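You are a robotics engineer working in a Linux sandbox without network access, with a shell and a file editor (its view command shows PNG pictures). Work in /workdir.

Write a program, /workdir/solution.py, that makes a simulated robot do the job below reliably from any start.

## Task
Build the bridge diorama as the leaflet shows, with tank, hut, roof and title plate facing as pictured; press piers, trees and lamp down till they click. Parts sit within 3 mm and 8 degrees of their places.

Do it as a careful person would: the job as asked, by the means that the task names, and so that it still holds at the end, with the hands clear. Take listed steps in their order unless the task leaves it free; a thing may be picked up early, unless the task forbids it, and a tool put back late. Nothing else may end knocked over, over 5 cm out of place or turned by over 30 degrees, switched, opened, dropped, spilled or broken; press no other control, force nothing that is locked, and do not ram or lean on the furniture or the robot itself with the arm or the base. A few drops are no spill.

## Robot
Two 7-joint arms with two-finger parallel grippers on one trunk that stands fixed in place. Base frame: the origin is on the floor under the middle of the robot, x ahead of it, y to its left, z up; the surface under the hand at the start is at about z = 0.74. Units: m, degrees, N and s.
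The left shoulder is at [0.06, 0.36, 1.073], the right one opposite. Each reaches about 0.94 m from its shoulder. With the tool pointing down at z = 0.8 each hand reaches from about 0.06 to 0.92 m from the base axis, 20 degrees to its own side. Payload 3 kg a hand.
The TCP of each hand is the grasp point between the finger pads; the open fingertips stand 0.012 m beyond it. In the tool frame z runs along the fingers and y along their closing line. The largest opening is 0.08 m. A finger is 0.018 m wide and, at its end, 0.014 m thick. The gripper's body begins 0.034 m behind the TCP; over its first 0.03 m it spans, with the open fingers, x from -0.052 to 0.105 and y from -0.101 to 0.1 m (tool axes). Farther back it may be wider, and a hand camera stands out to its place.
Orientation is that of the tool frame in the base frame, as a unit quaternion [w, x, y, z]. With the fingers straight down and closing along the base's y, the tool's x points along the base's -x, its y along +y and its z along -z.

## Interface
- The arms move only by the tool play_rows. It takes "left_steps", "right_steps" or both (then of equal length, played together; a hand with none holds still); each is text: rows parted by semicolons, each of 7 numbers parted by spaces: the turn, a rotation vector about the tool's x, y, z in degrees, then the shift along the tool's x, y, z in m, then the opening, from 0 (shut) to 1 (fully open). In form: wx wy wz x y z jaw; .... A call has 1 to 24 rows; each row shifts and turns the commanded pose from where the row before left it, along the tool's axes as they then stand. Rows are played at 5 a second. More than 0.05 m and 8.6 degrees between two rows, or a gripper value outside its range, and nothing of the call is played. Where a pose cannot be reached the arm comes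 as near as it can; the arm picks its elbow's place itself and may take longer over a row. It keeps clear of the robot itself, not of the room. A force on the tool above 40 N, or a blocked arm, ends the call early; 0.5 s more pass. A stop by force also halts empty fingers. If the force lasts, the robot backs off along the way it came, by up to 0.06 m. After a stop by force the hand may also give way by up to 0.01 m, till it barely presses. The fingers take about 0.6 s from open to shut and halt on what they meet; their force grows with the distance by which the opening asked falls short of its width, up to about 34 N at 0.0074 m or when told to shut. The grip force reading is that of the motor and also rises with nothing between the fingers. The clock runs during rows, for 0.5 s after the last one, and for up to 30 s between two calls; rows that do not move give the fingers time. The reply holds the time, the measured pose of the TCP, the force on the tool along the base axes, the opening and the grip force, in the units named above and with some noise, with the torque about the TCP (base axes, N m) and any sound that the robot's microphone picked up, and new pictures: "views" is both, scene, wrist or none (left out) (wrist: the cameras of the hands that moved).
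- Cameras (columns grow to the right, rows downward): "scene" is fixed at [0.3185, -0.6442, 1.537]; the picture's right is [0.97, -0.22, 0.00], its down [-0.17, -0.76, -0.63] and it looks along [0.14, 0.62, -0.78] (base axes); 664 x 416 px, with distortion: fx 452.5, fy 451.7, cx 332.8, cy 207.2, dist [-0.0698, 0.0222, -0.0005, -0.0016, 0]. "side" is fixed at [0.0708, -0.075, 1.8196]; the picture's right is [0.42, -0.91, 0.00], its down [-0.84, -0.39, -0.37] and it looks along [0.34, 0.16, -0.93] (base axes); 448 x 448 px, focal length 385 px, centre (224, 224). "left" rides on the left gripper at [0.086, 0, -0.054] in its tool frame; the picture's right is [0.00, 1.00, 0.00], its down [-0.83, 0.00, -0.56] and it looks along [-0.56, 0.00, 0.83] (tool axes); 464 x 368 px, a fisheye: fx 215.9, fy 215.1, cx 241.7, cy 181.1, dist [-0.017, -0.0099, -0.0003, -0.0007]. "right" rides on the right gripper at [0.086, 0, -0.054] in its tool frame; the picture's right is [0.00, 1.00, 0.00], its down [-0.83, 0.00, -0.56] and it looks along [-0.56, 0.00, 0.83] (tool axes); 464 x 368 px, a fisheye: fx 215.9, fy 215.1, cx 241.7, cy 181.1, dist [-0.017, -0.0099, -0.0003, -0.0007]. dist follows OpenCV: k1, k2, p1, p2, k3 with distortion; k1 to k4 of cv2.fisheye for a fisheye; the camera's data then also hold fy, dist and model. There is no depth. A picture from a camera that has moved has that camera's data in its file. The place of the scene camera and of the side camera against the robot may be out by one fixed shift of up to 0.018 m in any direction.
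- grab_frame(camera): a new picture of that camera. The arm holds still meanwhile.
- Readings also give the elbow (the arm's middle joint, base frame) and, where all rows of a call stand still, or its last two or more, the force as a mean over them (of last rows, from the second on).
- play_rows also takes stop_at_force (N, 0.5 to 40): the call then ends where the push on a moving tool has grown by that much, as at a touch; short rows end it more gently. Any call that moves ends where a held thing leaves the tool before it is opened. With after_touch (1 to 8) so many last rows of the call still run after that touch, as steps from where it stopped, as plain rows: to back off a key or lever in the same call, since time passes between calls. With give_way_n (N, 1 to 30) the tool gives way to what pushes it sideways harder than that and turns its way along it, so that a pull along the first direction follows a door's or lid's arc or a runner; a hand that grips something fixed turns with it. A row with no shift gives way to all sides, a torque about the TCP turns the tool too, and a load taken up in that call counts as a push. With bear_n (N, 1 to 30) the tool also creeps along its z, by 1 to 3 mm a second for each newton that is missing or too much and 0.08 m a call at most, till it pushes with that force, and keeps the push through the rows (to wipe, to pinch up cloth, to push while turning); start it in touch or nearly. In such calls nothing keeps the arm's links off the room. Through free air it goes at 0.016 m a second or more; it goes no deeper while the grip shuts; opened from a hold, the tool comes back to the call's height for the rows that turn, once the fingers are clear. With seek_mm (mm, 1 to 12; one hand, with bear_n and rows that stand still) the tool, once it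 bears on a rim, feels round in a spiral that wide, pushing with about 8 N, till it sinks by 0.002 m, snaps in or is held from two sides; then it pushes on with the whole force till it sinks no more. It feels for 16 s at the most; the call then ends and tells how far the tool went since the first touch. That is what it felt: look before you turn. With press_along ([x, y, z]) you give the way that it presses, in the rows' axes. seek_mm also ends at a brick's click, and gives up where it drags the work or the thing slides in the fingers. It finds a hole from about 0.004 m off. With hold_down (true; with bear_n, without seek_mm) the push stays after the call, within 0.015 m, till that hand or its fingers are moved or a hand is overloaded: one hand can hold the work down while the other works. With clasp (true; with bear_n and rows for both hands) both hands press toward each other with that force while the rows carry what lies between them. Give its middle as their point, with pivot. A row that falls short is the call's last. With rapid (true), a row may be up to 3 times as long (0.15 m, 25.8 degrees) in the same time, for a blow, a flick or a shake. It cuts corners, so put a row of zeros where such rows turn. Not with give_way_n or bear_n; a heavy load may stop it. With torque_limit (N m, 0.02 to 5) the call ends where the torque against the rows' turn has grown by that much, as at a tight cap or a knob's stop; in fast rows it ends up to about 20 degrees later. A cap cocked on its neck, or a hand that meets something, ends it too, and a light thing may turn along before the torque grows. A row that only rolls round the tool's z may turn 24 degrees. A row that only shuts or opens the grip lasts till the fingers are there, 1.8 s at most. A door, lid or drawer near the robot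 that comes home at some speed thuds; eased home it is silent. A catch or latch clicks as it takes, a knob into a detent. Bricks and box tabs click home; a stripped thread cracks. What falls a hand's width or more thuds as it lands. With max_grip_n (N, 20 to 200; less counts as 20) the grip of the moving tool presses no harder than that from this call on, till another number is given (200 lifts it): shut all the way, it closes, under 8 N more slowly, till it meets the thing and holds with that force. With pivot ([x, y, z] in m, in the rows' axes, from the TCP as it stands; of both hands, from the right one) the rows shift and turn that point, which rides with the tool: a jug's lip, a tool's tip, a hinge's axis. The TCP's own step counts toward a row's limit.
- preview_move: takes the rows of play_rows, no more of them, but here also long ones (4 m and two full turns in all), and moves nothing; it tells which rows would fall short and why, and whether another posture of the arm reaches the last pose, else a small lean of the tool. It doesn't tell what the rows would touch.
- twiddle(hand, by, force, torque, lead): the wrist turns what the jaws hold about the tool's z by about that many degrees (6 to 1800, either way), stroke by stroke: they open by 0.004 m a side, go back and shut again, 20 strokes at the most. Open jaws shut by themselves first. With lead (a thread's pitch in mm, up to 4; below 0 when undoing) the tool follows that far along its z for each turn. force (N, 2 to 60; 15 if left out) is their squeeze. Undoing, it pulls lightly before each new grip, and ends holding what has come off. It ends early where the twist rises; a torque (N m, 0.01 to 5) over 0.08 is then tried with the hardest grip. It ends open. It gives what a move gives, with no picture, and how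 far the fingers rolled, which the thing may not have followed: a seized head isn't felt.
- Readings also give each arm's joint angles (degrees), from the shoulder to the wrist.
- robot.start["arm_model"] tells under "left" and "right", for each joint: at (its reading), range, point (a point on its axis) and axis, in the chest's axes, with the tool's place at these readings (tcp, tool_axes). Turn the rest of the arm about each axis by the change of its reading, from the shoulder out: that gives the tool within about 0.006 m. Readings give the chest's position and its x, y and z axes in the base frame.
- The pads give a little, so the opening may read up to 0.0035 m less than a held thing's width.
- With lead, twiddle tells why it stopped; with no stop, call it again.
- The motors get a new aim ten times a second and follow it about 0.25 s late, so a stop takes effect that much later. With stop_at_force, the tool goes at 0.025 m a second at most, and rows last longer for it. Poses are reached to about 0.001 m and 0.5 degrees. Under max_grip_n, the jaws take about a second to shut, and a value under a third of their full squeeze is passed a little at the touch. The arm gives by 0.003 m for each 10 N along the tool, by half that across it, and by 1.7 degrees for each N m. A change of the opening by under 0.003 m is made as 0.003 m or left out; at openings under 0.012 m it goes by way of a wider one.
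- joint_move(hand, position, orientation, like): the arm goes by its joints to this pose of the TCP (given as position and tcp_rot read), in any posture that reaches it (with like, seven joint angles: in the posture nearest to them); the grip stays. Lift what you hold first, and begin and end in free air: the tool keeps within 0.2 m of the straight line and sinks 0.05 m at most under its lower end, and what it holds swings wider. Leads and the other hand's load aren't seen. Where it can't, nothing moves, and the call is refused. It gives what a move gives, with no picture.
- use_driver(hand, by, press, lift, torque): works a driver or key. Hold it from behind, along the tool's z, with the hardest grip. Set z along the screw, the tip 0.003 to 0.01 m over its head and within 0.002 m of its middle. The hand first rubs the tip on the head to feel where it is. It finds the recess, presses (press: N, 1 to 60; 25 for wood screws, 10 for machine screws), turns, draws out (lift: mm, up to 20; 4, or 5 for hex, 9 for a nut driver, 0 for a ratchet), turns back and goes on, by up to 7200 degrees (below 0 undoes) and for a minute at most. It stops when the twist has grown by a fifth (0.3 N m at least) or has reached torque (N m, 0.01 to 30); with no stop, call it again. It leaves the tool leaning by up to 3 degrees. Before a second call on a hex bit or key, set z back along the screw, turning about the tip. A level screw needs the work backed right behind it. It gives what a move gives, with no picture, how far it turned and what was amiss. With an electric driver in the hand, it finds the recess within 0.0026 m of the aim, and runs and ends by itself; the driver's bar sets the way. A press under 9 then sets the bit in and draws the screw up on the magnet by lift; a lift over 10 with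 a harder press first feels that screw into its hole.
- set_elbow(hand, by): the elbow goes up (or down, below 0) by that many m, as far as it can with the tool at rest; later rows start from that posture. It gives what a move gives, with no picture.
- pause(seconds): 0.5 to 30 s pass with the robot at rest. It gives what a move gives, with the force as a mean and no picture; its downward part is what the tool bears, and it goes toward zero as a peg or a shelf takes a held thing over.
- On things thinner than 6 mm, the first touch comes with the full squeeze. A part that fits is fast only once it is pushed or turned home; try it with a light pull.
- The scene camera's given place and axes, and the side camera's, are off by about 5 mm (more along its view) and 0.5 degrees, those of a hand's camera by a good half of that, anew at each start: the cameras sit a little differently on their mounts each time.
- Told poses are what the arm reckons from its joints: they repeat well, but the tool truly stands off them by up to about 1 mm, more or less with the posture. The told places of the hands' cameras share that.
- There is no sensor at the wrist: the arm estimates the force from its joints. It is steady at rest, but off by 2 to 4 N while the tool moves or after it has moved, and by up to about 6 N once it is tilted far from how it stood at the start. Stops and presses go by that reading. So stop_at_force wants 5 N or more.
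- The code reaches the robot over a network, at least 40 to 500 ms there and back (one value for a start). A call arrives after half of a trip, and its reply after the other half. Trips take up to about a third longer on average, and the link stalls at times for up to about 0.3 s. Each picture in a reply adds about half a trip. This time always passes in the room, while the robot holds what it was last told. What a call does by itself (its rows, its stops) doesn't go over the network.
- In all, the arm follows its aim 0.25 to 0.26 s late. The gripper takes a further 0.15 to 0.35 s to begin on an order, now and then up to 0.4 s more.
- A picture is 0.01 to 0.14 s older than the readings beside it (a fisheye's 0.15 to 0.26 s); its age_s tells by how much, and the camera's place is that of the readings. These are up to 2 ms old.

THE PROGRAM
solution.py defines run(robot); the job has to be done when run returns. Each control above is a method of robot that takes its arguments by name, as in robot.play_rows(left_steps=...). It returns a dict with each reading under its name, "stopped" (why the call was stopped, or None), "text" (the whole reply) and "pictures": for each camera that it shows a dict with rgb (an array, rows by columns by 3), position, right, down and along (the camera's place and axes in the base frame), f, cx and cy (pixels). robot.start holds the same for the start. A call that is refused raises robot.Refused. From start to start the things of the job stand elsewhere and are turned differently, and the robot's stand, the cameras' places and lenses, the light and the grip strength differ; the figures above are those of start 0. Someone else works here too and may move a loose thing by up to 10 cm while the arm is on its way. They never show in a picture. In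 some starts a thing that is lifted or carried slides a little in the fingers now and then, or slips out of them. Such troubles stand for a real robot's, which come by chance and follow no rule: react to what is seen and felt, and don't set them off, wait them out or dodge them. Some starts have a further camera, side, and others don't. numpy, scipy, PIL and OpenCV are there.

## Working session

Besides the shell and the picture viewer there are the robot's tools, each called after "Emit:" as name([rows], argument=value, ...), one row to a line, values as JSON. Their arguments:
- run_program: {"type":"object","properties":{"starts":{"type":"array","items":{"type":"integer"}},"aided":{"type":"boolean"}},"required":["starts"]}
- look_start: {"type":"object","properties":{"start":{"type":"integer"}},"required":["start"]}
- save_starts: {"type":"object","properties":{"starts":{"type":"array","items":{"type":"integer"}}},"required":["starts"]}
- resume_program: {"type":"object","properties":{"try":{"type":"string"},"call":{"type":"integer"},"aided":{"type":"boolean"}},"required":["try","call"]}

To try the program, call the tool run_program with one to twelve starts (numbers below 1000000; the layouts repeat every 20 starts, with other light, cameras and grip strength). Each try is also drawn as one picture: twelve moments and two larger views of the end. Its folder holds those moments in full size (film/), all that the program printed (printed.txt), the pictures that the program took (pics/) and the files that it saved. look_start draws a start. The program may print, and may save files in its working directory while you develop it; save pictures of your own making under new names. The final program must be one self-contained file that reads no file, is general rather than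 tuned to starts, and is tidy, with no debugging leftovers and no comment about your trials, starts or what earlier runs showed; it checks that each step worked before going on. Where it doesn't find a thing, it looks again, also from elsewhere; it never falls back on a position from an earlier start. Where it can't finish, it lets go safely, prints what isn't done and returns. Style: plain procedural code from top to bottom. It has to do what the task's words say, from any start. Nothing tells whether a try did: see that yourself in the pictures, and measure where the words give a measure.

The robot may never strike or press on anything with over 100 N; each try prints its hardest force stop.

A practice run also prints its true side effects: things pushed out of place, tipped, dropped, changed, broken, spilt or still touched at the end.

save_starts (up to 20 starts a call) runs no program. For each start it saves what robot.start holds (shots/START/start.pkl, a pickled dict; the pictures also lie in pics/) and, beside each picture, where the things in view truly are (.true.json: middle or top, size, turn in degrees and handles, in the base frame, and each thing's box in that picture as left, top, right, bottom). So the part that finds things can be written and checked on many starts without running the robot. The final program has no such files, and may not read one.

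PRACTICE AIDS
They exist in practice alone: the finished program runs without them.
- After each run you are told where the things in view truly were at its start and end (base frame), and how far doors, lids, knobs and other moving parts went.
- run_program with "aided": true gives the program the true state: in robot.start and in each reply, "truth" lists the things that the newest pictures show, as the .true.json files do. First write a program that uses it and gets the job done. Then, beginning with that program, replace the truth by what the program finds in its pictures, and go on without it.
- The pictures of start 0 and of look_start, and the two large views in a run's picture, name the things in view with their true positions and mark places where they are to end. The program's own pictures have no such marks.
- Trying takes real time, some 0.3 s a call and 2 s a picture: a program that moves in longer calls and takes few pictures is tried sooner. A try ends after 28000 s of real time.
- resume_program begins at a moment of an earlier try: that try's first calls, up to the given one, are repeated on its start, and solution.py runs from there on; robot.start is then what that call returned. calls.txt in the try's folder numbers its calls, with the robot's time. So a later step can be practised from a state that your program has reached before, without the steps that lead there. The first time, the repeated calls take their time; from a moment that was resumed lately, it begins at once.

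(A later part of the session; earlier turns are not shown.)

```bash
cd /workdir; ls; wc -l src/*.py dev/*.py; cat mk.sh; cat src/00_head.py src/10_geometry.py src/20_models.py
```

```text
__pycache__
dev
mk.sh
mont.py
pics
runs
shots
solution.py
src
src_bak1
start0
tmp
tools_truth.py
    25 src/00_head.py
   116 src/10_geometry.py
   112 src/20_models.py
    99 src/30_camera.py
    99 src/32_fit.py
   283 src/34_find.py
   263 src/40_arm.py
   200 src/45_look.py
   260 src/50_plan.py
   207 src/60_handle.py
    91 src/70_job.py
    58 dev/collect.py
    83 dev/debug.py
    20 dev/ex1.py
    47 dev/ex2.py
    30 dev/ex3.py
    24 dev/ex4.py
    24 dev/ex5.py
    19 dev/fake.py
    30 dev/kin0.py
    56 dev/kin1.py
    53 dev/lib0.py
   102 dev/meas.py
    37 dev/mot0.py
    38 dev/mot1.py
    59 dev/off.py
    20 dev/rep.py
    59 dev/shapefit.py
  2514 total
#!/bin/bash
cd /workdir; if [ "$1" = final ]; then cat src/*.py > solution.py; else cat src/*.py dev/debug.py > solution.py; fi; python3 -m py_compile solution.py && python3 -m pyflakes solution.py 2>/dev/null | head
"""Builds the bridge diorama with two arms and their hand cameras."""
import math
from itertools import product
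from types import SimpleNamespace as Record

import cv2
import numpy as np
from scipy import ndimage
from scipy.sparse.csgraph import dijkstra
from scipy.spatial import ConvexHull, cKDTree
from scipy.spatial.transform import Rotation

MM = 0.001
FAR = 9.0
TABLE = 0.74
HANDS = ("left", "right")
SIDE = {"left": 1, "right": -1}
DOWN = np.diag([-1.0, 1.0, -1.0, 1.0])

world = Record()
arms = {}


class Trouble(Exception):
    """A step did not go as planned."""

# ---------------------------------------------------------------- geometry

def unit(v):
    v = np.asarray(v, float)
    return v / np.linalg.norm(v, axis=-1, keepdims=True)


def frame(position=(0, 0, 0), axes=np.eye(3)):
    T = np.eye(4)
    T[:3, :3], T[:3, 3] = axes, position
    return T


def shift(x=0, y=0, z=0):
    """A translation, given in mm."""
    return frame(np.array([x, y, z]) * MM)


def turn(axis, degrees):
    vector = np.eye(3)["xyz".index(axis)] * math.radians(degrees)
    return frame(axes=cv2.Rodrigues(vector)[0])


def twist(v):
    """The small motion with shift v[:3] and rotation vector v[3:]."""
    return frame(v[:3], cv2.Rodrigues(np.array(v[3:6], float))[0])


def inv(T):
    return frame(-T[:3, :3].T @ T[:3, 3], T[:3, :3].T)


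def apply(T, points):
    return np.asarray(points) @ T[:3, :3].T + T[:3, 3]


def rotvec(T):
    skew = (T[..., (2, 0, 1), (1, 2, 0)] - T[..., (1, 2, 0), (2, 0, 1)]) / 2 + 1e-12
    sine = np.linalg.norm(skew, axis=-1, keepdims=True)
    return skew / sine * np.arctan2(sine, (T[..., (0, 1, 2), (0, 1, 2)].sum(-1, keepdims=True) - 1) / 2)


def apart(A, B):
    """Distance in mm and angle in degrees between two poses."""
    D = inv(A) @ B
    return np.linalg.norm(D[:3, 3]) / MM, math.degrees(np.linalg.norm(rotvec(D)))


def on_table(x, y, yaw=0):
    return frame((x, y, TABLE)) @ turn("z", yaw)


def box(x0, x1, y0, y1, z0, z1):
    return [(x, y, z) for x in (x0, x1) for y in (y0, y1) for z in (z0, z1)]


def prism(axis, start, end, outline):
    """A convex outline drawn out along one axis."""
    return [np.insert(corner, "xyz".index(axis), at) for at in (start, end)
            for corner in np.array(outline, float)]


def lathe(outline, x=0, y=0, sides=16):
    """A convex outline of (radius, height) turned about an upright axis."""
    return [(x + r * math.cos(a), y + r * math.sin(a), z) for r, z in outline
            for a in np.arange(sides) * 2 * math.pi / sides]


def make_shape(solids, spacing=4):
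    """Planes, edges and surface points of a union of convex (material, corners in mm)."""
    planes, first, edges, corners, skin = [], [], [], [], []
    for _, points in solids:
        points = np.array(points, float) * MM
        hull = ConvexHull(points)
        alike = np.abs(hull.equations[:, None] - hull.equations).max(2) < 1e-5
        kept, face = np.unique(alike.argmax(1), return_inverse=True)
        face, known = face + len(planes), sum(map(len, corners))
        for i, triangle in enumerate(hull.simplices):
            edges += [(*(np.delete(triangle, j) + known), face[i], face[other])
                      for j, other in enumerate(hull.neighbors[i]) if face[i] < face[other]]
            a, b, c = points[triangle]
            n = int(np.ptp(points[triangle], axis=0).max() / (spacing * MM)) + 2
            s, t = np.tril_indices(n + 1)
            skin.append(a + np.outer(s - t, b - a) / n + np.outer(t, c - a) / n)
        first.append(len(planes))
        planes += list(hull.equations[kept])
        corners.append(points)
    skin = np.concatenate(skin)
    skin = skin[np.unique(np.round(skin / (0.7 * spacing * MM)), axis=0, return_index=True)[1]]
    planes, vertices = np.array(planes), np.concatenate(corners)
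    owner = np.repeat(np.arange(len(first)), np.diff(first + [len(planes)]))
    materials = [solids[i][0].split()[0 if up > 0.9 else -1] for i, up in zip(owner, planes[:, 2])]
    return Record(normals=planes[:, :3], offsets=planes[:, 3], first=np.array(first), owner=owner,
                  edges=np.array(edges), vertices=vertices, solids=corners, skin=skin,
                  materials=np.array([MATERIALS.index(name) for name in materials]),
                  middle=(vertices.min(0) + vertices.max(0)) / 2,
                  radius=np.linalg.norm(np.ptp(vertices, axis=0)) / 2)


def outside(shape, points):
    """How far each point lies outside each solid of a shape, at least."""
    return np.maximum.reduceat(points @ shape.normals.T + shape.offsets, shape.first, axis=1)


def cast(shape, origin, directions):
    """Range and face of the first hit of each ray on a shape; FAR and -1 for a miss."""
    slope = directions @ shape.normals.T
    slope[np.abs(slope) < 1e-9] = 1e-9
    crossing = -(shape.normals @ origin + shape.offsets) / slope
    entries = np.where(slope < 0, crossing, -FAR)
    enter = np.maximum.reduceat(entries, shape.first, axis=1)
    leave = np.minimum.reduceat(np.where(slope > 0, crossing, FAR), shape.first, axis=1)
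    enter = np.where((enter < leave) & (enter > 0), enter, FAR)
    face = np.where(shape.owner == enter.argmin(1)[:, None], entries, -FAR).argmax(1)
    return enter.min(1), np.where(enter.min(1) < FAR, face, -1)

# ---------------------------------------------------------------- the kit

# Warmth, greenness and log brightness against the table; spread of hue and of brightness.
COLOURS = {
    "table": (0.0, 0.0, 0.0, 0.0, 0.25),
    "plinth": (0.115, -0.017, -1.4, 0.008, 0.3),
    "soil": (0.093, 0.017, -1.0, 0.006, 0.3),
    "water": (-0.185, 0.046, -0.6, 0.008, 0.35),
    "grass": (0.126, 0.152, -0.55, 0.012, 0.3),
    "road": (0.155, 0.022, -0.35, 0.002, 0.3),
    "stone": (0.042, 0.01, -0.45, 0.002, 0.45),
    "lug": (0.042, 0.01, -0.7, 0.002, 0.45),
    "peg": (0.045, 0.02, -0.2, 0.012, 0.4),
    "wood": (0.198, 0.004, -0.65, 0.003, 0.35),
    "steel": (0.3, -0.112, -1.0, 0.004, 0.35),
    "olive": (0.089, 0.076, -1.05, 0.015, 0.35),
    "barrel": (0.07, 0.062, -0.65, 0.008, 0.3),
    "brass": (0.335, 0.072, -0.65, 0.006, 0.4),
    "wall": (0.067, 0.017, -0.65, 0.003, 0.55),
    "door": (-0.2, -0.021, -1.3, 0.006, 0.35),
    "glass": (-0.035, 0.003, -1.4, 0.008, 0.3),
    "tile": (0.33, -0.12, -0.8, 0.004, 0.35),
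    "iron": (-0.005, 0.0, -1.35, 0.003, 0.22),
    "glow": (0.13, 0.035, -0.2, 0.006, 0.3),
    "bark": (0.128, -0.006, -1.35, 0.005, 0.35),
    "leaves": (0.077, 0.204, -1.0, 0.008, 0.35),
    "paper": (0.025, 0.01, -0.2, 0.005, 0.3),
    "ink": (0.06, 0.05, -1.1, 0.08, 0.2),
    "robot": (0.004, 0.006, -0.8, 0.003, 0.6),
}
MATERIALS = list(COLOURS)
PALETTE = np.array(list(COLOURS.values()), np.float32)
BOTH = (-1, 1)
PEGS = {"lamp": [(102, -46)], "tree": [(-108, -56), (-122, 58)]}


def fence(material, x, y, half_x, half_y, wall, z0, z1):
    """Four walls round a rectangle."""
    return ([(material, box(x + s * half_x, x + s * (half_x + wall), y - half_y - wall, y + half_y + wall, z0, z1))
             for s in BOTH] +
            [(material, box(x - half_x - wall, x + half_x + wall, y + s * half_y, y + s * (half_y + wall), z0, z1))
             for s in BOTH])


def strut(x0, x1):
    return prism("y", -2, 2, [(x0 - 1.5, 5), (x0 + 1.5, 5), (x1 + 1.5, 31), (x1 - 1.5, 31)])


def printed(outline):
    """A picture on the leaflet's leaning face, given across it and up it."""
    return "ink", [(u, v / 2 - 96.5 - proud, v * 0.866) for u, v in outline for proud in (-1, 0.3)]


SOLIDS = {
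    "leaflet": [("paper", prism("x", -210, 210, [(-96.5, 0), (56.5, 265), (60, 265), (96.5, 0)])),
                printed([(38, 10), (165, 10), (165, 78), (38, 78)]),
                printed([(-160, 30), (-67, 11), (-45, 43), (-58, 55), (-139, 71)])],
    "base": [("plinth", box(-162, 162, -88, 88, 0, 11)), ("water", box(-76, 76, -84, 84, 11, 12.3))]
    + [("grass on soil", box(76 * s, 158 * s, 28 * t, 84 * t, 11, 41.5)) for s in BOTH for t in BOTH]
    + [("road on soil", box(76 * s, 158 * s, -28, 28, 11, 41.5)) for s in BOTH]
    + fence("stone", -40, 0, 10.4, 44.4, 3.2, 12, 18) + fence("stone", 40, 0, 10.4, 44.4, 3.2, 12, 18)
    + fence("plinth", 0, -72, 38, 7.2, 3, 12, 16.3)
    + [("stone", box(106, 134, 43, 71, 41, 46.4))]
    + [("peg", lathe([(3, 41), (3, 49), (2, 51)], x, y, 8)) for x, y in PEGS["lamp"] + PEGS["tree"]],
    "pier": [("stone", box(-10, 10, -44, 44, 0, 20))]
    + [("lug", box(-10, 10, a * s, b * s, 20, 26)) for s in BOTH for a, b in ((28.6, 31.6), (40.6, 44))],
    "deck": [("wood", box(-75, 75, -28, 28, 0, 8))] + [("wood", box(-75, 75, 25.3 * s, 28 * s, 8, 10.6)) for s in BOTH],
    "truss": [("steel", box(-75, 75, -4, 4, 0, 7)), ("steel", box(-52, 52, -2.5, 2.5, 29.2, 33.7))]
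    + [("steel", strut(a * s, b * s)) for s in BOTH for a, b in ((73.5, 49), (24.5, 49), (24.5, 0))],
    "tank": [("olive", [(x, y * s, z) for s in BOTH for x, y, z in (
                 (-55, 23.6, 0), (23.7, 23.6, 0), (-66.4, 25, 13.6), (-64.3, 25, 19), (29.6, 25, 15.6),
                 (16.6, 25, 19), (37, 17.5, 13.8))]),
             ("olive", [(x, y * s, z) for s in BOTH for x, y, z in (
                 (-38, 13.6, 18), (-23, 19.4, 18), (-5.5, 18, 18), (5, 5, 18),
                 (-34, 12.6, 32.2), (-21, 16.2, 32.2), (-3.4, 15.2, 32.2), (6, 5.4, 32.2))]),
             ("barrel", box(0, 67, -1.05, 1.05, 26.7, 28.8))],
    "plate": [("brass", prism("x", -38, 38, [(7, 0), (-7, 0), (-7, 6), (-2, 18.7), (7, 18.7)]))],
    "hut": fence("wall", 0, 0, 15, 15, 3, 0, 34)
    + [("door", box(-12, -1, -18.1, -17, 0, 26)), ("glass", box(4, 13, -18.1, -17, 14, 25))]
    + [("glass", box(17 * s, 18.1 * s, -7, 7, 14, 25)) for s in BOTH],
    "roof": [("tile", prism("x", -21, 21, [(-22.2, 7), (22.2, 7), (22.2, 10), (0, 23.2), (-22.2, 10)])),
             ("wall", box(-14.5, 14.5, -14.5, 14.5, 0, 7))],
    "tree": [("bark", lathe([(12, 0), (12, 3)])), ("bark", lathe([(6.2, 3), (6.2, 10), (3.6, 14.5)], sides=8)),
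             ("bark", lathe([(3.6, 14.5), (3.6, 21)], sides=8)),
             ("leaves", lathe([(8.3, 21), (13.2, 27), (14, 35), (14, 53), (11.9, 63), (8.7, 71), (2.4, 79)], sides=12))],
    "lamp": [("iron", lathe([(10, 0), (10, 3)])), ("iron", lathe([(7, 3), (7, 15), (2.8, 19)], sides=12)),
             ("iron", lathe([(2.8, 19), (1.95, 52)], sides=8)), ("glow", lathe([(2.9, 52), (5.1, 62)], sides=12)),
             ("iron", lathe([(7.2, 62), (7.2, 62.6), (0.3, 67)], sides=12))],
    "finger": [("robot", box(-10.5, 10.5, -1, 16, -9, 13.5)), ("robot", box(-13, 13, 4, 28, -50, -6))],
}
SHAPES = {kind: make_shape(solids, {"leaflet": 10, "base": 5}.get(kind, 3)) for kind, solids in SOLIDS.items()}

# The materials that a thing is recognised by.
LOOKS = {"base": "grass road water soil", "leaflet": "ink", "deck": "wood", "tank": "olive barrel", "roof": "tile",
         "truss": "steel", "plate": "brass", "tree": "leaves bark", "hut": "wall door glass",
         "pier": "stone lug", "lamp": "iron glow"}
FIXTURES = ("base", "leaflet")
UPRIGHT = np.eye(4)
SIDES = [turn("x", 90), turn("x", -90), turn("y", 90), turn("y", -90), turn("x", 180)]
# The ways that a thing usually rests on the table.
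USUAL_RESTS = {"pier": [UPRIGHT, turn("y", 90)], "tree": [UPRIGHT, turn("y", 88)], "lamp": [UPRIGHT, turn("y", 92.7)]}
# Turns that leave a part the same, and those that leave it only nearly the same.
SYMMETRY = {"pier": 2, "deck": 2, "truss": 2, "roof": 2, "tree": 12, "lamp": 12}
LOOKALIKES = {"hut": [turn("z", 90), turn("z", 180), turn("z", 270)], "plate": [turn("z", 180)],
              "tank": [shift(-29) @ turn("z", 180)], "pier": [shift(z=20) @ turn("x", 180)]}

# The leaflet's steps: each part with its place on the base (mm), facing as its model does.
STEPS = [("pier", -40, 0, 13.6), ("pier", 40, 0, 13.6), ("deck", 0, 0, 33.6), ("tank", 7, 0, 41.6),
         ("truss", 0, 36, 33.6), ("truss", 0, -36, 33.6), ("plate", 0, -72, 13.1), ("hut", 120, 57, 41.5),
         ("roof", 120, 57, 68.5), ("lamp", 102, -46, 41.5), ("tree", -108, -56, 41.5), ("tree", -122, 58, 41.5)]
CLICKING = ("pier", "tree", "lamp")
```

```bash
cd /workdir; cat src/30_camera.py src/32_fit.py src/34_find.py
```

```text
# ---------------------------------------------------------------- pictures

def told_camera(picture):
    axes = np.array([picture["right"], picture["down"], picture["along"]]).T
    return frame(picture["position"], Rotation.from_matrix(axes).as_matrix())


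def make_view(hand, picture):
    """A hand camera's picture with the tool pose that it was taken from."""
    tool = told_camera(picture) @ inv(arms[hand].told_mount)
    tool[:3, 3] = world.reading[hand + "_position"]
    angles = np.linspace(0, 1.5, 600)
    return Record(hand=hand, tool=tool, gap=world.reading[hand + "_finger_gap"] / MM,
                  rgb=cv2.GaussianBlur(picture["rgb"].astype(np.float32), (0, 0), 0.6), angles=angles,
                  radii=angles * np.polyval([*picture["dist"][::-1], 1], angles ** 2),
                  focal=np.array([picture["f"], picture["fy"]]), centre=np.array([picture["cx"], picture["cy"]]))


def camera(view):
    return view.tool @ arms[view.hand].mount


def to_pixels(view, local):
    """Pixels of points given in the camera's axes."""
    across = np.hypot(local[..., 0], local[..., 1]) + 1e-12
    radius = np.interp(np.arctan2(across, local[..., 2]), view.angles, view.radii)
    return local[..., :2] * (radius / across)[..., None] * view.focal + view.centre


def project(view, points):
    return to_pixels(view, apply(inv(camera(view)), points))


def rays(view, pixels):
    flat = (pixels - view.centre) / view.focal
    radius = np.linalg.norm(flat, axis=-1, keepdims=True) + 1e-12
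    angle = np.interp(radius, view.radii, view.angles)
    return np.concatenate([flat / radius * np.sin(angle), np.cos(angle)], -1) @ camera(view)[:3, :3].T


def on_level(view, directions, height=TABLE):
    """Where rays from the camera meet a level plane."""
    eye = camera(view)[:3, 3]
    return eye + unit(directions) * ((height - eye[2]) / np.minimum(unit(directions)[..., 2:], -0.05))


def usable(view, pixels):
    """Whether pixels lie within the lens's circle and above the gripper's body."""
    u, v = pixels[..., 0], pixels[..., 1]
    return ((np.linalg.norm(pixels - view.centre, axis=-1) < 1.02 * view.focal[0]) & (v > 3)
            & (v < view.centre[1] + 0.56 * view.focal[1]) & (u > 3) & (u < view.rgb.shape[1] - 4))


def sample(image, pixels):
    return cv2.remap(image, pixels.astype(np.float32), None, cv2.INTER_LINEAR)


def tones(view, rgb):
    """Warmth, greenness and log brightness of colours, the table being plain white."""
    red, green, blue = np.moveaxis(rgb / arms[view.hand].white + 0.03, -1, 0)
    total = red + green + blue
    return (red - blue) / total, (2 * green - red - blue) / total / 1.7, np.log(total / 3)


def likeness(tone, material):
    """How much tones look like a material (an index, or one for each), from 0 to 1."""
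    warmth, greenness, brightness, hue_spread, brightness_spread = np.moveaxis(PALETTE[material], -1, 0)
    strength = np.hypot(warmth, greenness) + 1e-6
    hue = np.arctan2(greenness, warmth)
    noise = 0.0035 * np.exp(-0.7 * tone[2]) + hue_spread
    along = (tone[0] * np.cos(hue) + tone[1] * np.sin(hue) - strength) / (noise + 0.14 * strength)
    across = (tone[1] * np.cos(hue) - tone[0] * np.sin(hue)) / (noise + 0.03 * strength)
    misfit = along ** 2 + across ** 2 + ((tone[2] - brightness) / brightness_spread) ** 2
    return 1 / (1 + (misfit / 9) ** 3)


def fingers(view):
    return [Record(kind="finger", pose=view.tool @ turn("z", angle) @ shift(y=view.gap / 2)) for angle in (0, 180)]


def trace(view, pixels, things):
    """Range, material, surface normal and index of the thing (or -1) that each pixel should show."""
    eye, directions = camera(view)[:3, 3], rays(view, pixels)
    reach = np.linalg.norm(on_level(view, directions, TABLE - 2 * MM) - eye, axis=1)
    material, index = np.zeros(len(pixels), int), np.full(len(pixels), -1)
    normal = np.tile([0.0, 0.0, 1.0], (len(pixels), 1))
    for i, thing in enumerate(things):
        shape = SHAPES[thing.kind]
        off_line = np.linalg.norm(np.cross(directions, apply(thing.pose, shape.middle) - eye), axis=1)
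        near = np.flatnonzero(off_line < shape.radius)
        if len(near):
            distance, face = cast(shape, apply(inv(thing.pose), eye), directions[near] @ thing.pose[:3, :3])
            first = (distance < reach[near]) & (face >= 0)
            near, face = near[first], face[first]
            reach[near], index[near] = distance[first], i
            material[near] = shape.materials[face]
            normal[near] = shape.normals[face] @ thing.pose[:3, :3].T
    return reach, material, normal, index

# ---------------------------------------------------------------- fitting models to edges

# How far a fit may be expected to shift (m) and turn (rad) a thing, along and about three axes.
ON_TABLE = np.array([0.02, 0.02, 1e-6, 1e-6, 1e-6, 0.3])
IN_FINGERS = np.array([0.0003, 0.0015, 0.002, 0.005, 0.005, 0.01])
ANY_WAY = np.array([0.003, 0.003, 0.003, 0.06, 0.06, 0.06])
FALLEN = np.array([0.005, 0.005, 0.005, 0.2, 0.2, 0.2])


def scene_for(view, thing):
    """The thing, then the fingers and all else that may hide it or lie behind it."""
    return [thing] + fingers(view) + others(thing)


def edge_points(view, thing):
    """Points on the thing's visible edges, their pixels and normals, and the materials on both sides."""
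    shape, eye = SHAPES[thing.kind], camera(view)[:3, 3]
    facing = shape.normals @ apply(inv(thing.pose), eye) + shape.offsets > 0
    start, end, left, right = shape.edges.T
    sharp = (shape.normals[left] * shape.normals[right]).sum(1) < 0.65
    shown = (facing[left] != facing[right]) | (facing[left] & sharp)
    start, end = apply(thing.pose, shape.vertices[start[shown]]), apply(thing.pose, shape.vertices[end[shown]])
    spacing = 2 + 25 * shape.radius
    counts = np.round(np.linalg.norm(project(view, start) - project(view, end), axis=1) / spacing).astype(int)
    edge = np.repeat(np.arange(len(counts)), counts)
    share = (np.arange(len(edge)) - (np.cumsum(counts) - counts)[edge] + 0.5) / counts[edge]
    points = start[edge] + (end - start)[edge] * share[:, None]
    pixels = project(view, points)
    normals = unit(project(view, points + (end - start)[edge] * 1e-3) - pixels)[:, ::-1] * (-1, 1)
    probes = pixels + normals * np.array([0, -0.3, 0.3])[:, None, None]
    reach, material, surface, _ = (np.array(np.split(found, 3)) for found in
                                   trace(view, probes.reshape(-1, 2), scene_for(view, thing)))
    real = ((material[1] != material[2]) | ((surface[1] * surface[2]).sum(1) < 0.65)
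            | (np.abs(reach[1] - reach[2]) > 4 * MM))
    keep = real & usable(view, pixels) & (reach[0] > np.linalg.norm(points - eye, axis=1) - 0.3 * MM)
    return points[keep], pixels[keep], normals[keep], material[1:, keep]


def edge_misfit(view, thing, reach):
    """Edge points, how their pixels follow them, how far off the pictured edges lie and how surely."""
    points, pixels, normals, sides = edge_points(view, thing)
    if not len(points):
        return points, points, np.zeros(0), np.zeros(0)
    steps = np.arange(-2 * reach - 4, 2 * reach + 5) / 2
    lines = pixels[:, None] + normals[:, None] * steps[:, None]
    rgb = 1 + sum(sample(view.rgb, lines + side * normals[:, None, ::-1] * (-1, 1)) for side in (-1, 0, 1)) / 3
    light = (rgb / arms[view.hand].white) ** 1.8
    change = ndimage.gaussian_filter1d(light / light.mean((1, 2), keepdims=True), 1.2, axis=1, order=1)
    contrast = np.sqrt(change.mean(2) ** 2 + 9 * change.var(2))
    tone = tones(view, rgb)
    before, after = likeness(tone, sides[0][:, None]), likeness(tone, sides[1][:, None])
    fitting = (0.2 + before[:, :-8]) * (0.2 + after[:, 8:]) / 1.44
    reverse = (0.2 + after[:, :-8]) * (0.2 + before[:, 8:]) / 1.44
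    fitting = fitting * np.minimum(1, 0.2 + fitting / reverse)
    low, middle, high = contrast[:, 3:-5], contrast[:, 4:-4], contrast[:, 5:-3]
    sure = ((middle >= low) & (middle > high)) * np.sqrt(fitting) * middle ** 2 / (middle ** 2 + 0.033 ** 2)
    best = np.arange(len(points)), (sure * np.exp(-(steps[4:-4] / reach) ** 2)).argmax(1)
    offsets = steps[4:-4][best[1]] + ((high - low) / np.maximum(2 * middle - low - high, 1e-9))[best].clip(-1, 1) / 4
    slopes = np.stack([((project(view, points + axis) - pixels) * normals).sum(1) for axis in np.eye(3) * 1e-5], 1)
    return points, slopes / 1e-5, offsets, sure[best] / (1 + (offsets / (0.35 * reach)) ** 2)


def lever(pivot, points, slopes):
    """How edge pixels follow the shifts and turns of a frame that carries the points."""
    return np.c_[slopes @ pivot[:3, :3], np.cross(points - pivot[:3, 3], slopes) @ pivot[:3, :3]]


def refine(thing, views, freedom=ON_TABLE, axes=np.eye(3), reaches=(10, 8, 6, 4, 3, 2, 2)):
    """Moves a thing's pose onto its pictured edges; returns the share of edges that are then met."""
    moved, met = np.zeros(6), []
    for reach in reaches:
        pivot = frame(apply(thing.pose, SHAPES[thing.kind].middle), axes)
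        stiffness, pull, met = np.diag(freedom ** -2.0), -moved / freedom ** 2, []
        for view in views:
            points, slopes, offsets, weights = edge_misfit(view, thing, reach)
            J = lever(pivot, points, slopes)
            stiffness, pull = stiffness + (J.T * weights) @ J, pull + (J.T * weights) @ offsets
            met += list(weights)
        step = np.linalg.solve(stiffness, pull)
        thing.pose, moved = pivot @ twist(step) @ inv(pivot) @ thing.pose, moved + step
    return sum(met) / max(len(met), 20)


def calibrate(base, views):
    """Fits the base's pose together with the places of the cameras on the hands."""
    freedom = np.r_[ON_TABLE, np.tile(np.repeat([0.004, 0.006], 3), 2)]
    moved = np.zeros(18)
    for reach in (10, 10, 8, 6, 4, 3, 2, 2, 2):
        stiffness, pull = np.diag(freedom ** -2.0), -moved / freedom ** 2
        for view in views:
            points, slopes, offsets, weights = edge_misfit(view, base, reach)
            by_camera = -lever(camera(view), points, slopes)
            J = np.hstack([lever(base.pose, points, slopes)] + [by_camera * (view.hand == hand) for hand in HANDS])
            stiffness, pull = stiffness + (J.T * weights) @ J, pull + (J.T * weights) @ offsets
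        step = np.linalg.solve(stiffness, pull)
        base.pose, moved = base.pose @ twist(step[:6]), moved + step
        for hand, change in zip(HANDS, step[6:].reshape(2, 6)):
            arms[hand].mount = arms[hand].mount @ twist(change)

# ---------------------------------------------------------------- finding things

def level_grid(x0, x1, y0, y1, cell, height=TABLE):
    x, y = np.mgrid[x0:x1:cell, y0:y1:cell]
    return np.stack([x, y, np.full_like(x, height)], -1)


def square_grid(centre, half, cell):
    half = math.ceil(half / cell) * cell
    return level_grid(centre[0] - half, centre[0] + half + cell / 2, centre[1] - half,
                      centre[1] + half + cell / 2, cell, centre[2])


def covered(view, things, grid, only=None):
    """The cells of a level grid that things cover in a view; with only, their solids of these materials."""
    mask, eye = np.zeros(grid.shape[:2], np.uint8), camera(view)[:3, 3]
    cell = grid[1, 0, 0] - grid[0, 0, 0]
    for thing in things:
        for (material, _), corners in zip(SOLIDS[thing.kind], SHAPES[thing.kind].solids):
            if only is None or material.split()[0] in only:
                cells = (on_level(view, apply(thing.pose, corners) - eye, grid[0, 0, 2]) - grid[0, 0]) / cell
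                cv2.fillConvexPoly(mask, cv2.convexHull((16 * cells[:, 1::-1]).astype(np.int32)), 1, shift=4)
    return mask


def grown(mask, cells):
    return cv2.dilate(mask, cv2.getStructuringElement(cv2.MORPH_ELLIPSE, (2 * cells + 1,) * 2))


def evidence(view, materials, grid, known):
    """How much a grid's cells look like any of the materials, and which are seen past the known things."""
    pixels = project(view, grid)
    seen = usable(view, pixels) & (grown(covered(view, known + fingers(view), grid), 1) == 0)
    tone = tones(view, sample(view.rgb, pixels))
    like = np.max([likeness(tone, MATERIALS.index(name)) for name in materials], axis=0)
    if "table" not in materials:
        like = like * (1 - likeness(tone, 0))
    return (like * seen).astype(np.float32), seen


def overview(views, materials, grid, known):
    """The evidence of several views together; near views count most."""
    total, weights = 0, 1e-3
    for view in views:
        like, seen = evidence(view, materials, grid, known)
        weight = seen * np.linalg.norm(grid - camera(view)[:3, 3], axis=2) ** -4
        total, weights = total + like * weight, weights + weight
    return (total / weights).astype(np.float32), weights > 1e-2


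def balance_white(views):
    """Takes the table's colour in each camera as its white."""
    for hand in HANDS:
        grid = level_grid(0.42, 0.7, -0.55, 0.55, 0.01)
        pixels = [(view, project(view, grid)) for view in views if view.hand == hand]
        colours = np.concatenate([sample(view.rgb, at)[usable(view, at)] for view, at in pixels])
        arms[hand].white = np.median(colours[colours.sum(1) > np.median(colours.sum(1))], axis=0)
        for spread in (0.03, 0.015, 0.01):
            warmth, greenness, brightness = tones(pixels[0][0], colours)
            arms[hand].white = colours[(np.hypot(warmth, greenness) < spread) & (brightness > -0.45)].mean(0)


def measure_table(views):
    """Finds the table's front and back edges and its left end; walls stand behind and to the left."""
    grid = level_grid(0.1, 1.3, -0.75, 1.1, 0.005)
    bare = overview(views, ["table"], grid, [])[0]
    patches = ndimage.label(ndimage.binary_opening(bare > 0.6, iterations=3))[0]
    top = patches == np.bincount(patches[patches > 0]).argmax()
    world.front, world.back = grid[top.sum(1) > 15, 0, 0][[0, -1]]
    world.right, world.left = grid[0, top.sum(0) > 15, 1][[0, -1]]


def resting(kind, attitude, x, y):
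    """The pose of a thing that lies on the table in this attitude, with its middle over x, y."""
    shape = SHAPES[kind]
    middle = apply(attitude, shape.middle)
    return frame((x - middle[0], y - middle[1], TABLE - apply(attitude, shape.vertices)[:, 2].min())) @ attitude


def middle_of(thing):
    return apply(thing.pose, SHAPES[thing.kind].middle)


def variants(kind, pose):
    """The poses that are the same as this one for a part of this kind."""
    count = SYMMETRY.get(kind, 1)
    return [pose @ turn("z", 360 * i / count) for i in range(count)]


def mismatch(kind, pose, like):
    """By how many mm or degrees two poses of a part differ."""
    spin = 180 / SYMMETRY[kind] if SYMMETRY.get(kind, 1) > 2 else 0
    distance, angle = min((apart(variant, like) for variant in variants(kind, pose)), key=lambda found: found[1])
    return max(distance, math.degrees(math.acos(min(1, pose[:3, 2] @ like[:3, 2]))) if spin else angle)


def clearest(views, point, known, count=3):
    """The nearest views that show a point."""
    def shows(view):
        pixel = project(view, np.array([point]))
        return (usable(view, pixel)[0] and trace(view, pixel, known + fingers(view))[0][0]
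                > np.linalg.norm(point - camera(view)[:3, 3]) - 0.02)
    return sorted(filter(shows, views), key=lambda view: np.linalg.norm(camera(view)[:3, 3] - point))[:count]


def match_outline(kind, rests, views, centre, reach, known):
    """Scores and poses at which a kind's outline matches the pictures near a point, best first."""
    radius, materials = SHAPES[kind].radius, LOOKS[kind].split()
    cell, half = max(1.5 * MM, radius / 45), 1.25 * radius + 10 * MM
    patch, whole = square_grid(centre, half, cell), square_grid(centre, half + reach, cell)
    pictures = [evidence(view, materials, whole, known)[0] for view in views]
    found = []
    for rest in rests:
        scan = []
        for yaw in range(0, 360, 6 if radius > 0.06 else 10):
            thing, total = Record(kind=kind, pose=resting(kind, turn("z", yaw) @ rest, *centre[:2])), 0
            for view, picture in zip(views, pictures):
                inside = covered(view, [thing], patch, materials)
                ring = grown(inside, 4) - grown(inside, 1)
                stencil = inside / (inside.sum() + 1) - ring / (ring.sum() + 1)
                total = total + cv2.matchTemplate(picture, stencil.astype(np.float32), cv2.TM_CCORR) / len(views)
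            step = whole[np.unravel_index(total.argmax(), total.shape)] - patch[0, 0]
            scan.append((total.max(), frame(step) @ thing.pose))
        scores = np.array([score for score, _ in scan])
        found += [scan[i] for i in np.flatnonzero(scores == ndimage.maximum_filter1d(scores, 7, mode="wrap"))[:6]]
    return sorted(found, key=lambda entry: -entry[0])


def agreement(thing, views):
    """How well the pixels on and round a thing show the materials that they should, from 0 to 1."""
    shape = SHAPES[thing.kind]
    points = apply(thing.pose, shape.skin[::len(shape.skin) // 700 + 1])
    likes, materials = [], []
    for view in views:
        pixels = project(view, points) + np.random.default_rng(0).normal(0, 3, (len(points), 2))
        _, material, _, index = trace(view, pixels, scene_for(view, thing))
        like = likeness(tones(view, sample(view.rgb, pixels[None])[0]), material)
        own = usable(view, pixels) & (index <= 0)
        likes, materials = np.r_[likes, like[own]], np.r_[materials, material[own]]
    weights = (np.bincount(materials.astype(int), minlength=1) + 10.0)[materials.astype(int)] ** -0.7
    return (likes * weights).sum() / max(weights.sum(), 2)


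def rank(thing, poses, views, freedom=ON_TABLE):
    """Quality and pose of each guess at a thing's pose after fitting it to the views, best first."""
    ranked = []
    for pose in poses:
        guess = Record(name=thing.name, kind=thing.kind, pose=pose)
        ranked.append((math.sqrt(refine(guess, views, freedom) * agreement(guess, views)), guess.pose))
    return sorted(ranked, key=lambda entry: -entry[0])


def others(thing):
    return [other_thing for other_thing in world.things if other_thing.name != thing.name and not other_thing.lost]


def likely_places(thing, views, around=None, reach=0.15):
    """The middles of patches in a thing's colours that no other known thing accounts for, best first."""
    kind, known = thing.kind, others(thing)
    size, cell = min(SHAPES[kind].radius, 0.1), 3 * MM
    grid = level_grid(world.front, world.back, world.right, world.left, cell, TABLE + min(size / 3, 0.03))
    like = overview(views, ["paper"] if kind == "leaflet" else LOOKS[kind].split(), grid, known)[0]
    bare, seen = overview(views, ["table"], grid, known)
    crowd = cv2.GaussianBlur(seen * (1 - bare), (0, 0), size / cell) * (kind not in FIXTURES)
    blobs, places = cv2.GaussianBlur(like, (0, 0), size / cell / 3) / (crowd + 0.05), []
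    if around is not None:
        blobs[np.linalg.norm((grid - around)[..., :2], axis=2) > reach] = 0
    while len(places) < 8 and blobs.max() > 0.4:
        places.append(grid[np.unravel_index(blobs.argmax(), blobs.shape)])
        blobs[np.linalg.norm(grid - places[-1], axis=2) < size] = 0
    return places


def search(thing, views, *where):
    """The ranked guesses at the pose of a thing that rests on the table in one of its usual ways."""
    kind, known, matches = thing.kind, others(thing), []
    for centre in likely_places(thing, views, *where):
        near = clearest(views, centre, known)
        if near:
            leeway = 0.15 if kind == "leaflet" else 0.7 * min(SHAPES[kind].radius, 0.1)
            for _ in range(1 + (kind in FIXTURES)):
                found = match_outline(kind, USUAL_RESTS.get(kind, [UPRIGHT]), near, centre, leeway, known)
                centre = np.r_[middle_of(Record(kind=kind, pose=found[0][1]))[:2], centre[2]]
                leeway = 0.03
            matches.append((found, near))
    best = max([found[0][0] for found, _ in matches], default=0)
    ranked = [entry for found, near in matches for entry in
              rank(thing, [pose for score, pose in found if score > max(0.7 * best, 0.2)], near)]
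    return sorted(ranked, key=lambda entry: -entry[0])


def occupancy(thing, views, voxels):
    """How much the views speak for (1) or against (-1) a thing filling each voxel."""
    total, count = 0, 0
    for view in views:
        pixels = np.mgrid[:view.rgb.shape[1]:1.5, :view.rgb.shape[0]:1.5].T
        reach, material = (found.reshape(pixels.shape[:2]) for found in
                           trace(view, pixels.reshape(-1, 2), others(thing) + fingers(view))[:2])
        tone = tones(view, sample(view.rgb, pixels))
        like = np.max([likeness(tone, MATERIALS.index(name)) for name in LOOKS[thing.kind].split()], axis=0)
        expected = np.max([likeness(tone, np.roll(material, step, (0, 1))) for step in product((-1, 0, 1), repeat=2)], 0)
        at = project(view, voxels.reshape(len(voxels), -1, 3))
        seen = usable(view, at) & (np.linalg.norm(voxels - camera(view)[:3, 3], axis=3).reshape(at.shape[:2])
                                   < sample(reach.astype(np.float32), at / 1.5) + 2 * MM)
        total, count = total + seen * sample((like - expected).astype(np.float32), at / 1.5), count + seen
    return np.where(count > 0, total / (count + 1), -0.3).reshape(voxels.shape[:3])


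def search_fallen(thing, views, around):
    """The ranked guesses at the pose of a thing that may lie in any way, on the table or on other things."""
    shape, cell, rng = SHAPES[thing.kind], 3 * MM, np.random.default_rng(0)
    voxels = square_grid(np.r_[around[:2], TABLE], 0.17, cell)[:, :, None] + np.outer(np.arange(-2, 36), (0, 0, cell))
    field = occupancy(thing, views, voxels)
    chance = ndimage.gaussian_filter(np.maximum(field - 0.2, 0), shape.radius / cell / 4).ravel() ** 3 + 1e-30
    places = voxels.reshape(-1, 3)[rng.choice(len(chance), 1200, p=chance / chance.sum())]
    turns, skin = Rotation.random(1200, rng).as_matrix(), shape.skin[::len(shape.skin) // 120 + 1] - shape.middle

    def fill(places, turns):
        points = (skin @ turns.swapaxes(1, 2) + places[:, None] - voxels[0, 0, 0]) / cell
        return ndimage.map_coordinates(field, np.moveaxis(points, 2, 0), order=1, cval=-0.5).mean(1)

    scores = fill(places, turns)
    for spread in np.geomspace(0.4, 0.03, 120):
        moved = places + rng.normal(0, spread * 0.015, places.shape)
        turned = Rotation.from_rotvec(rng.normal(0, spread * rng.random((len(places), 1)), places.shape)).as_matrix() @ turns
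        tried = fill(moved, turned)
        better = tried > scores
        places[better], turns[better], scores[better] = moved[better], turned[better], tried[better]
    poses = []
    for i in np.argsort(-scores)[:400]:
        pose = frame(places[i], turns[i]) @ frame(-shape.middle)
        if len(poses) < 24 and scores[i] > 0.6 * scores.max() and all(mismatch(thing.kind, pose, kept) > 25 for kept in poses):
            poses.append(pose)
    return rank(thing, poses, views, FALLEN)


def in_sight(thing, view):
    """The share of a thing that a view would show."""
    skin = SHAPES[thing.kind].skin
    pixels = project(view, apply(thing.pose, skin[::len(skin) // 80 + 1]))
    return np.mean(usable(view, pixels) & (trace(view, pixels, scene_for(view, thing))[3] <= 0))


def settle_facing(thing, views):
    """Gives a thing that of its look-alike poses which the pixels favour; tells whether they do so clearly."""
    poses = [thing.pose @ change for change in [UPRIGHT] + LOOKALIKES.get(thing.kind, [])]
    lowest = [apply(pose, SHAPES[thing.kind].vertices)[:, 2].min() for pose in poses]
    guesses = [Record(name=thing.name, kind=thing.kind, pose=frame((0, 0, lowest[0] - low)) @ pose)
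               for pose, low in zip(poses, lowest)]
    if len(guesses) == 2:
        for guess in guesses:
            refine(guess, views)
    scores = np.zeros(len(guesses))
    for view in views:
        corners = np.concatenate([project(view, apply(guess.pose, SHAPES[thing.kind].vertices)) for guess in guesses])
        (left, top), (right, bottom) = corners.min(0), corners.max(0)
        pixels = np.mgrid[left:right:1.5, top:bottom:1.5].reshape(2, -1).T
        tone = tones(view, sample(view.rgb, pixels[None])[0])
        scores += [likeness(tone, trace(view, pixels, scene_for(view, guess))[1]) @ usable(view, pixels)
                   for guess in guesses]
    thing.pose = guesses[scores.argmax()].pose
    return (scores > scores.max() - 35).sum() == 1


def map_clutter(views):
    """Points on whatever else stands on the table, carved out of the space through which bare table shows."""
    cell, layers = 0.01, 15
    grid = level_grid(world.front + 0.02, world.back + 0.05, -0.8, world.left - 0.02, cell)
    carved, strange = np.zeros((*grid.shape[:2], layers), bool), np.zeros(grid.shape[:2])
    for view in views:
        bare, seen = evidence(view, ["table"], grid, world.things)
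        strange += seen * (1 - 2 * bare)
        patches = ndimage.label(ndimage.binary_opening(bare > 0.6, np.ones((3, 3))))[0]
        bare = ((patches > 0) & (np.bincount(patches.ravel())[patches] > 60)).astype(np.float32)
        eye = camera(view)[:3, 3]
        for layer in range(layers):
            beyond = on_level(view, grid + (0, 0, layer * cell) - eye) - grid[0, 0]
            carved[..., layer] |= sample(bare, beyond[..., 1::-1] / cell) > 0.6
    footprint = ndimage.binary_opening((strange > 1.2) & ~carved[..., 0], np.ones((2, 2)))
    footprint = footprint | ndimage.binary_closing(footprint, iterations=3)
    solid = ndimage.binary_dilation(footprint[..., None] & (np.cumsum(carved, axis=2) == 0))
    world.clutter = np.argwhere(solid & ~ndimage.binary_erosion(solid)) * cell + grid[0, 0]
```

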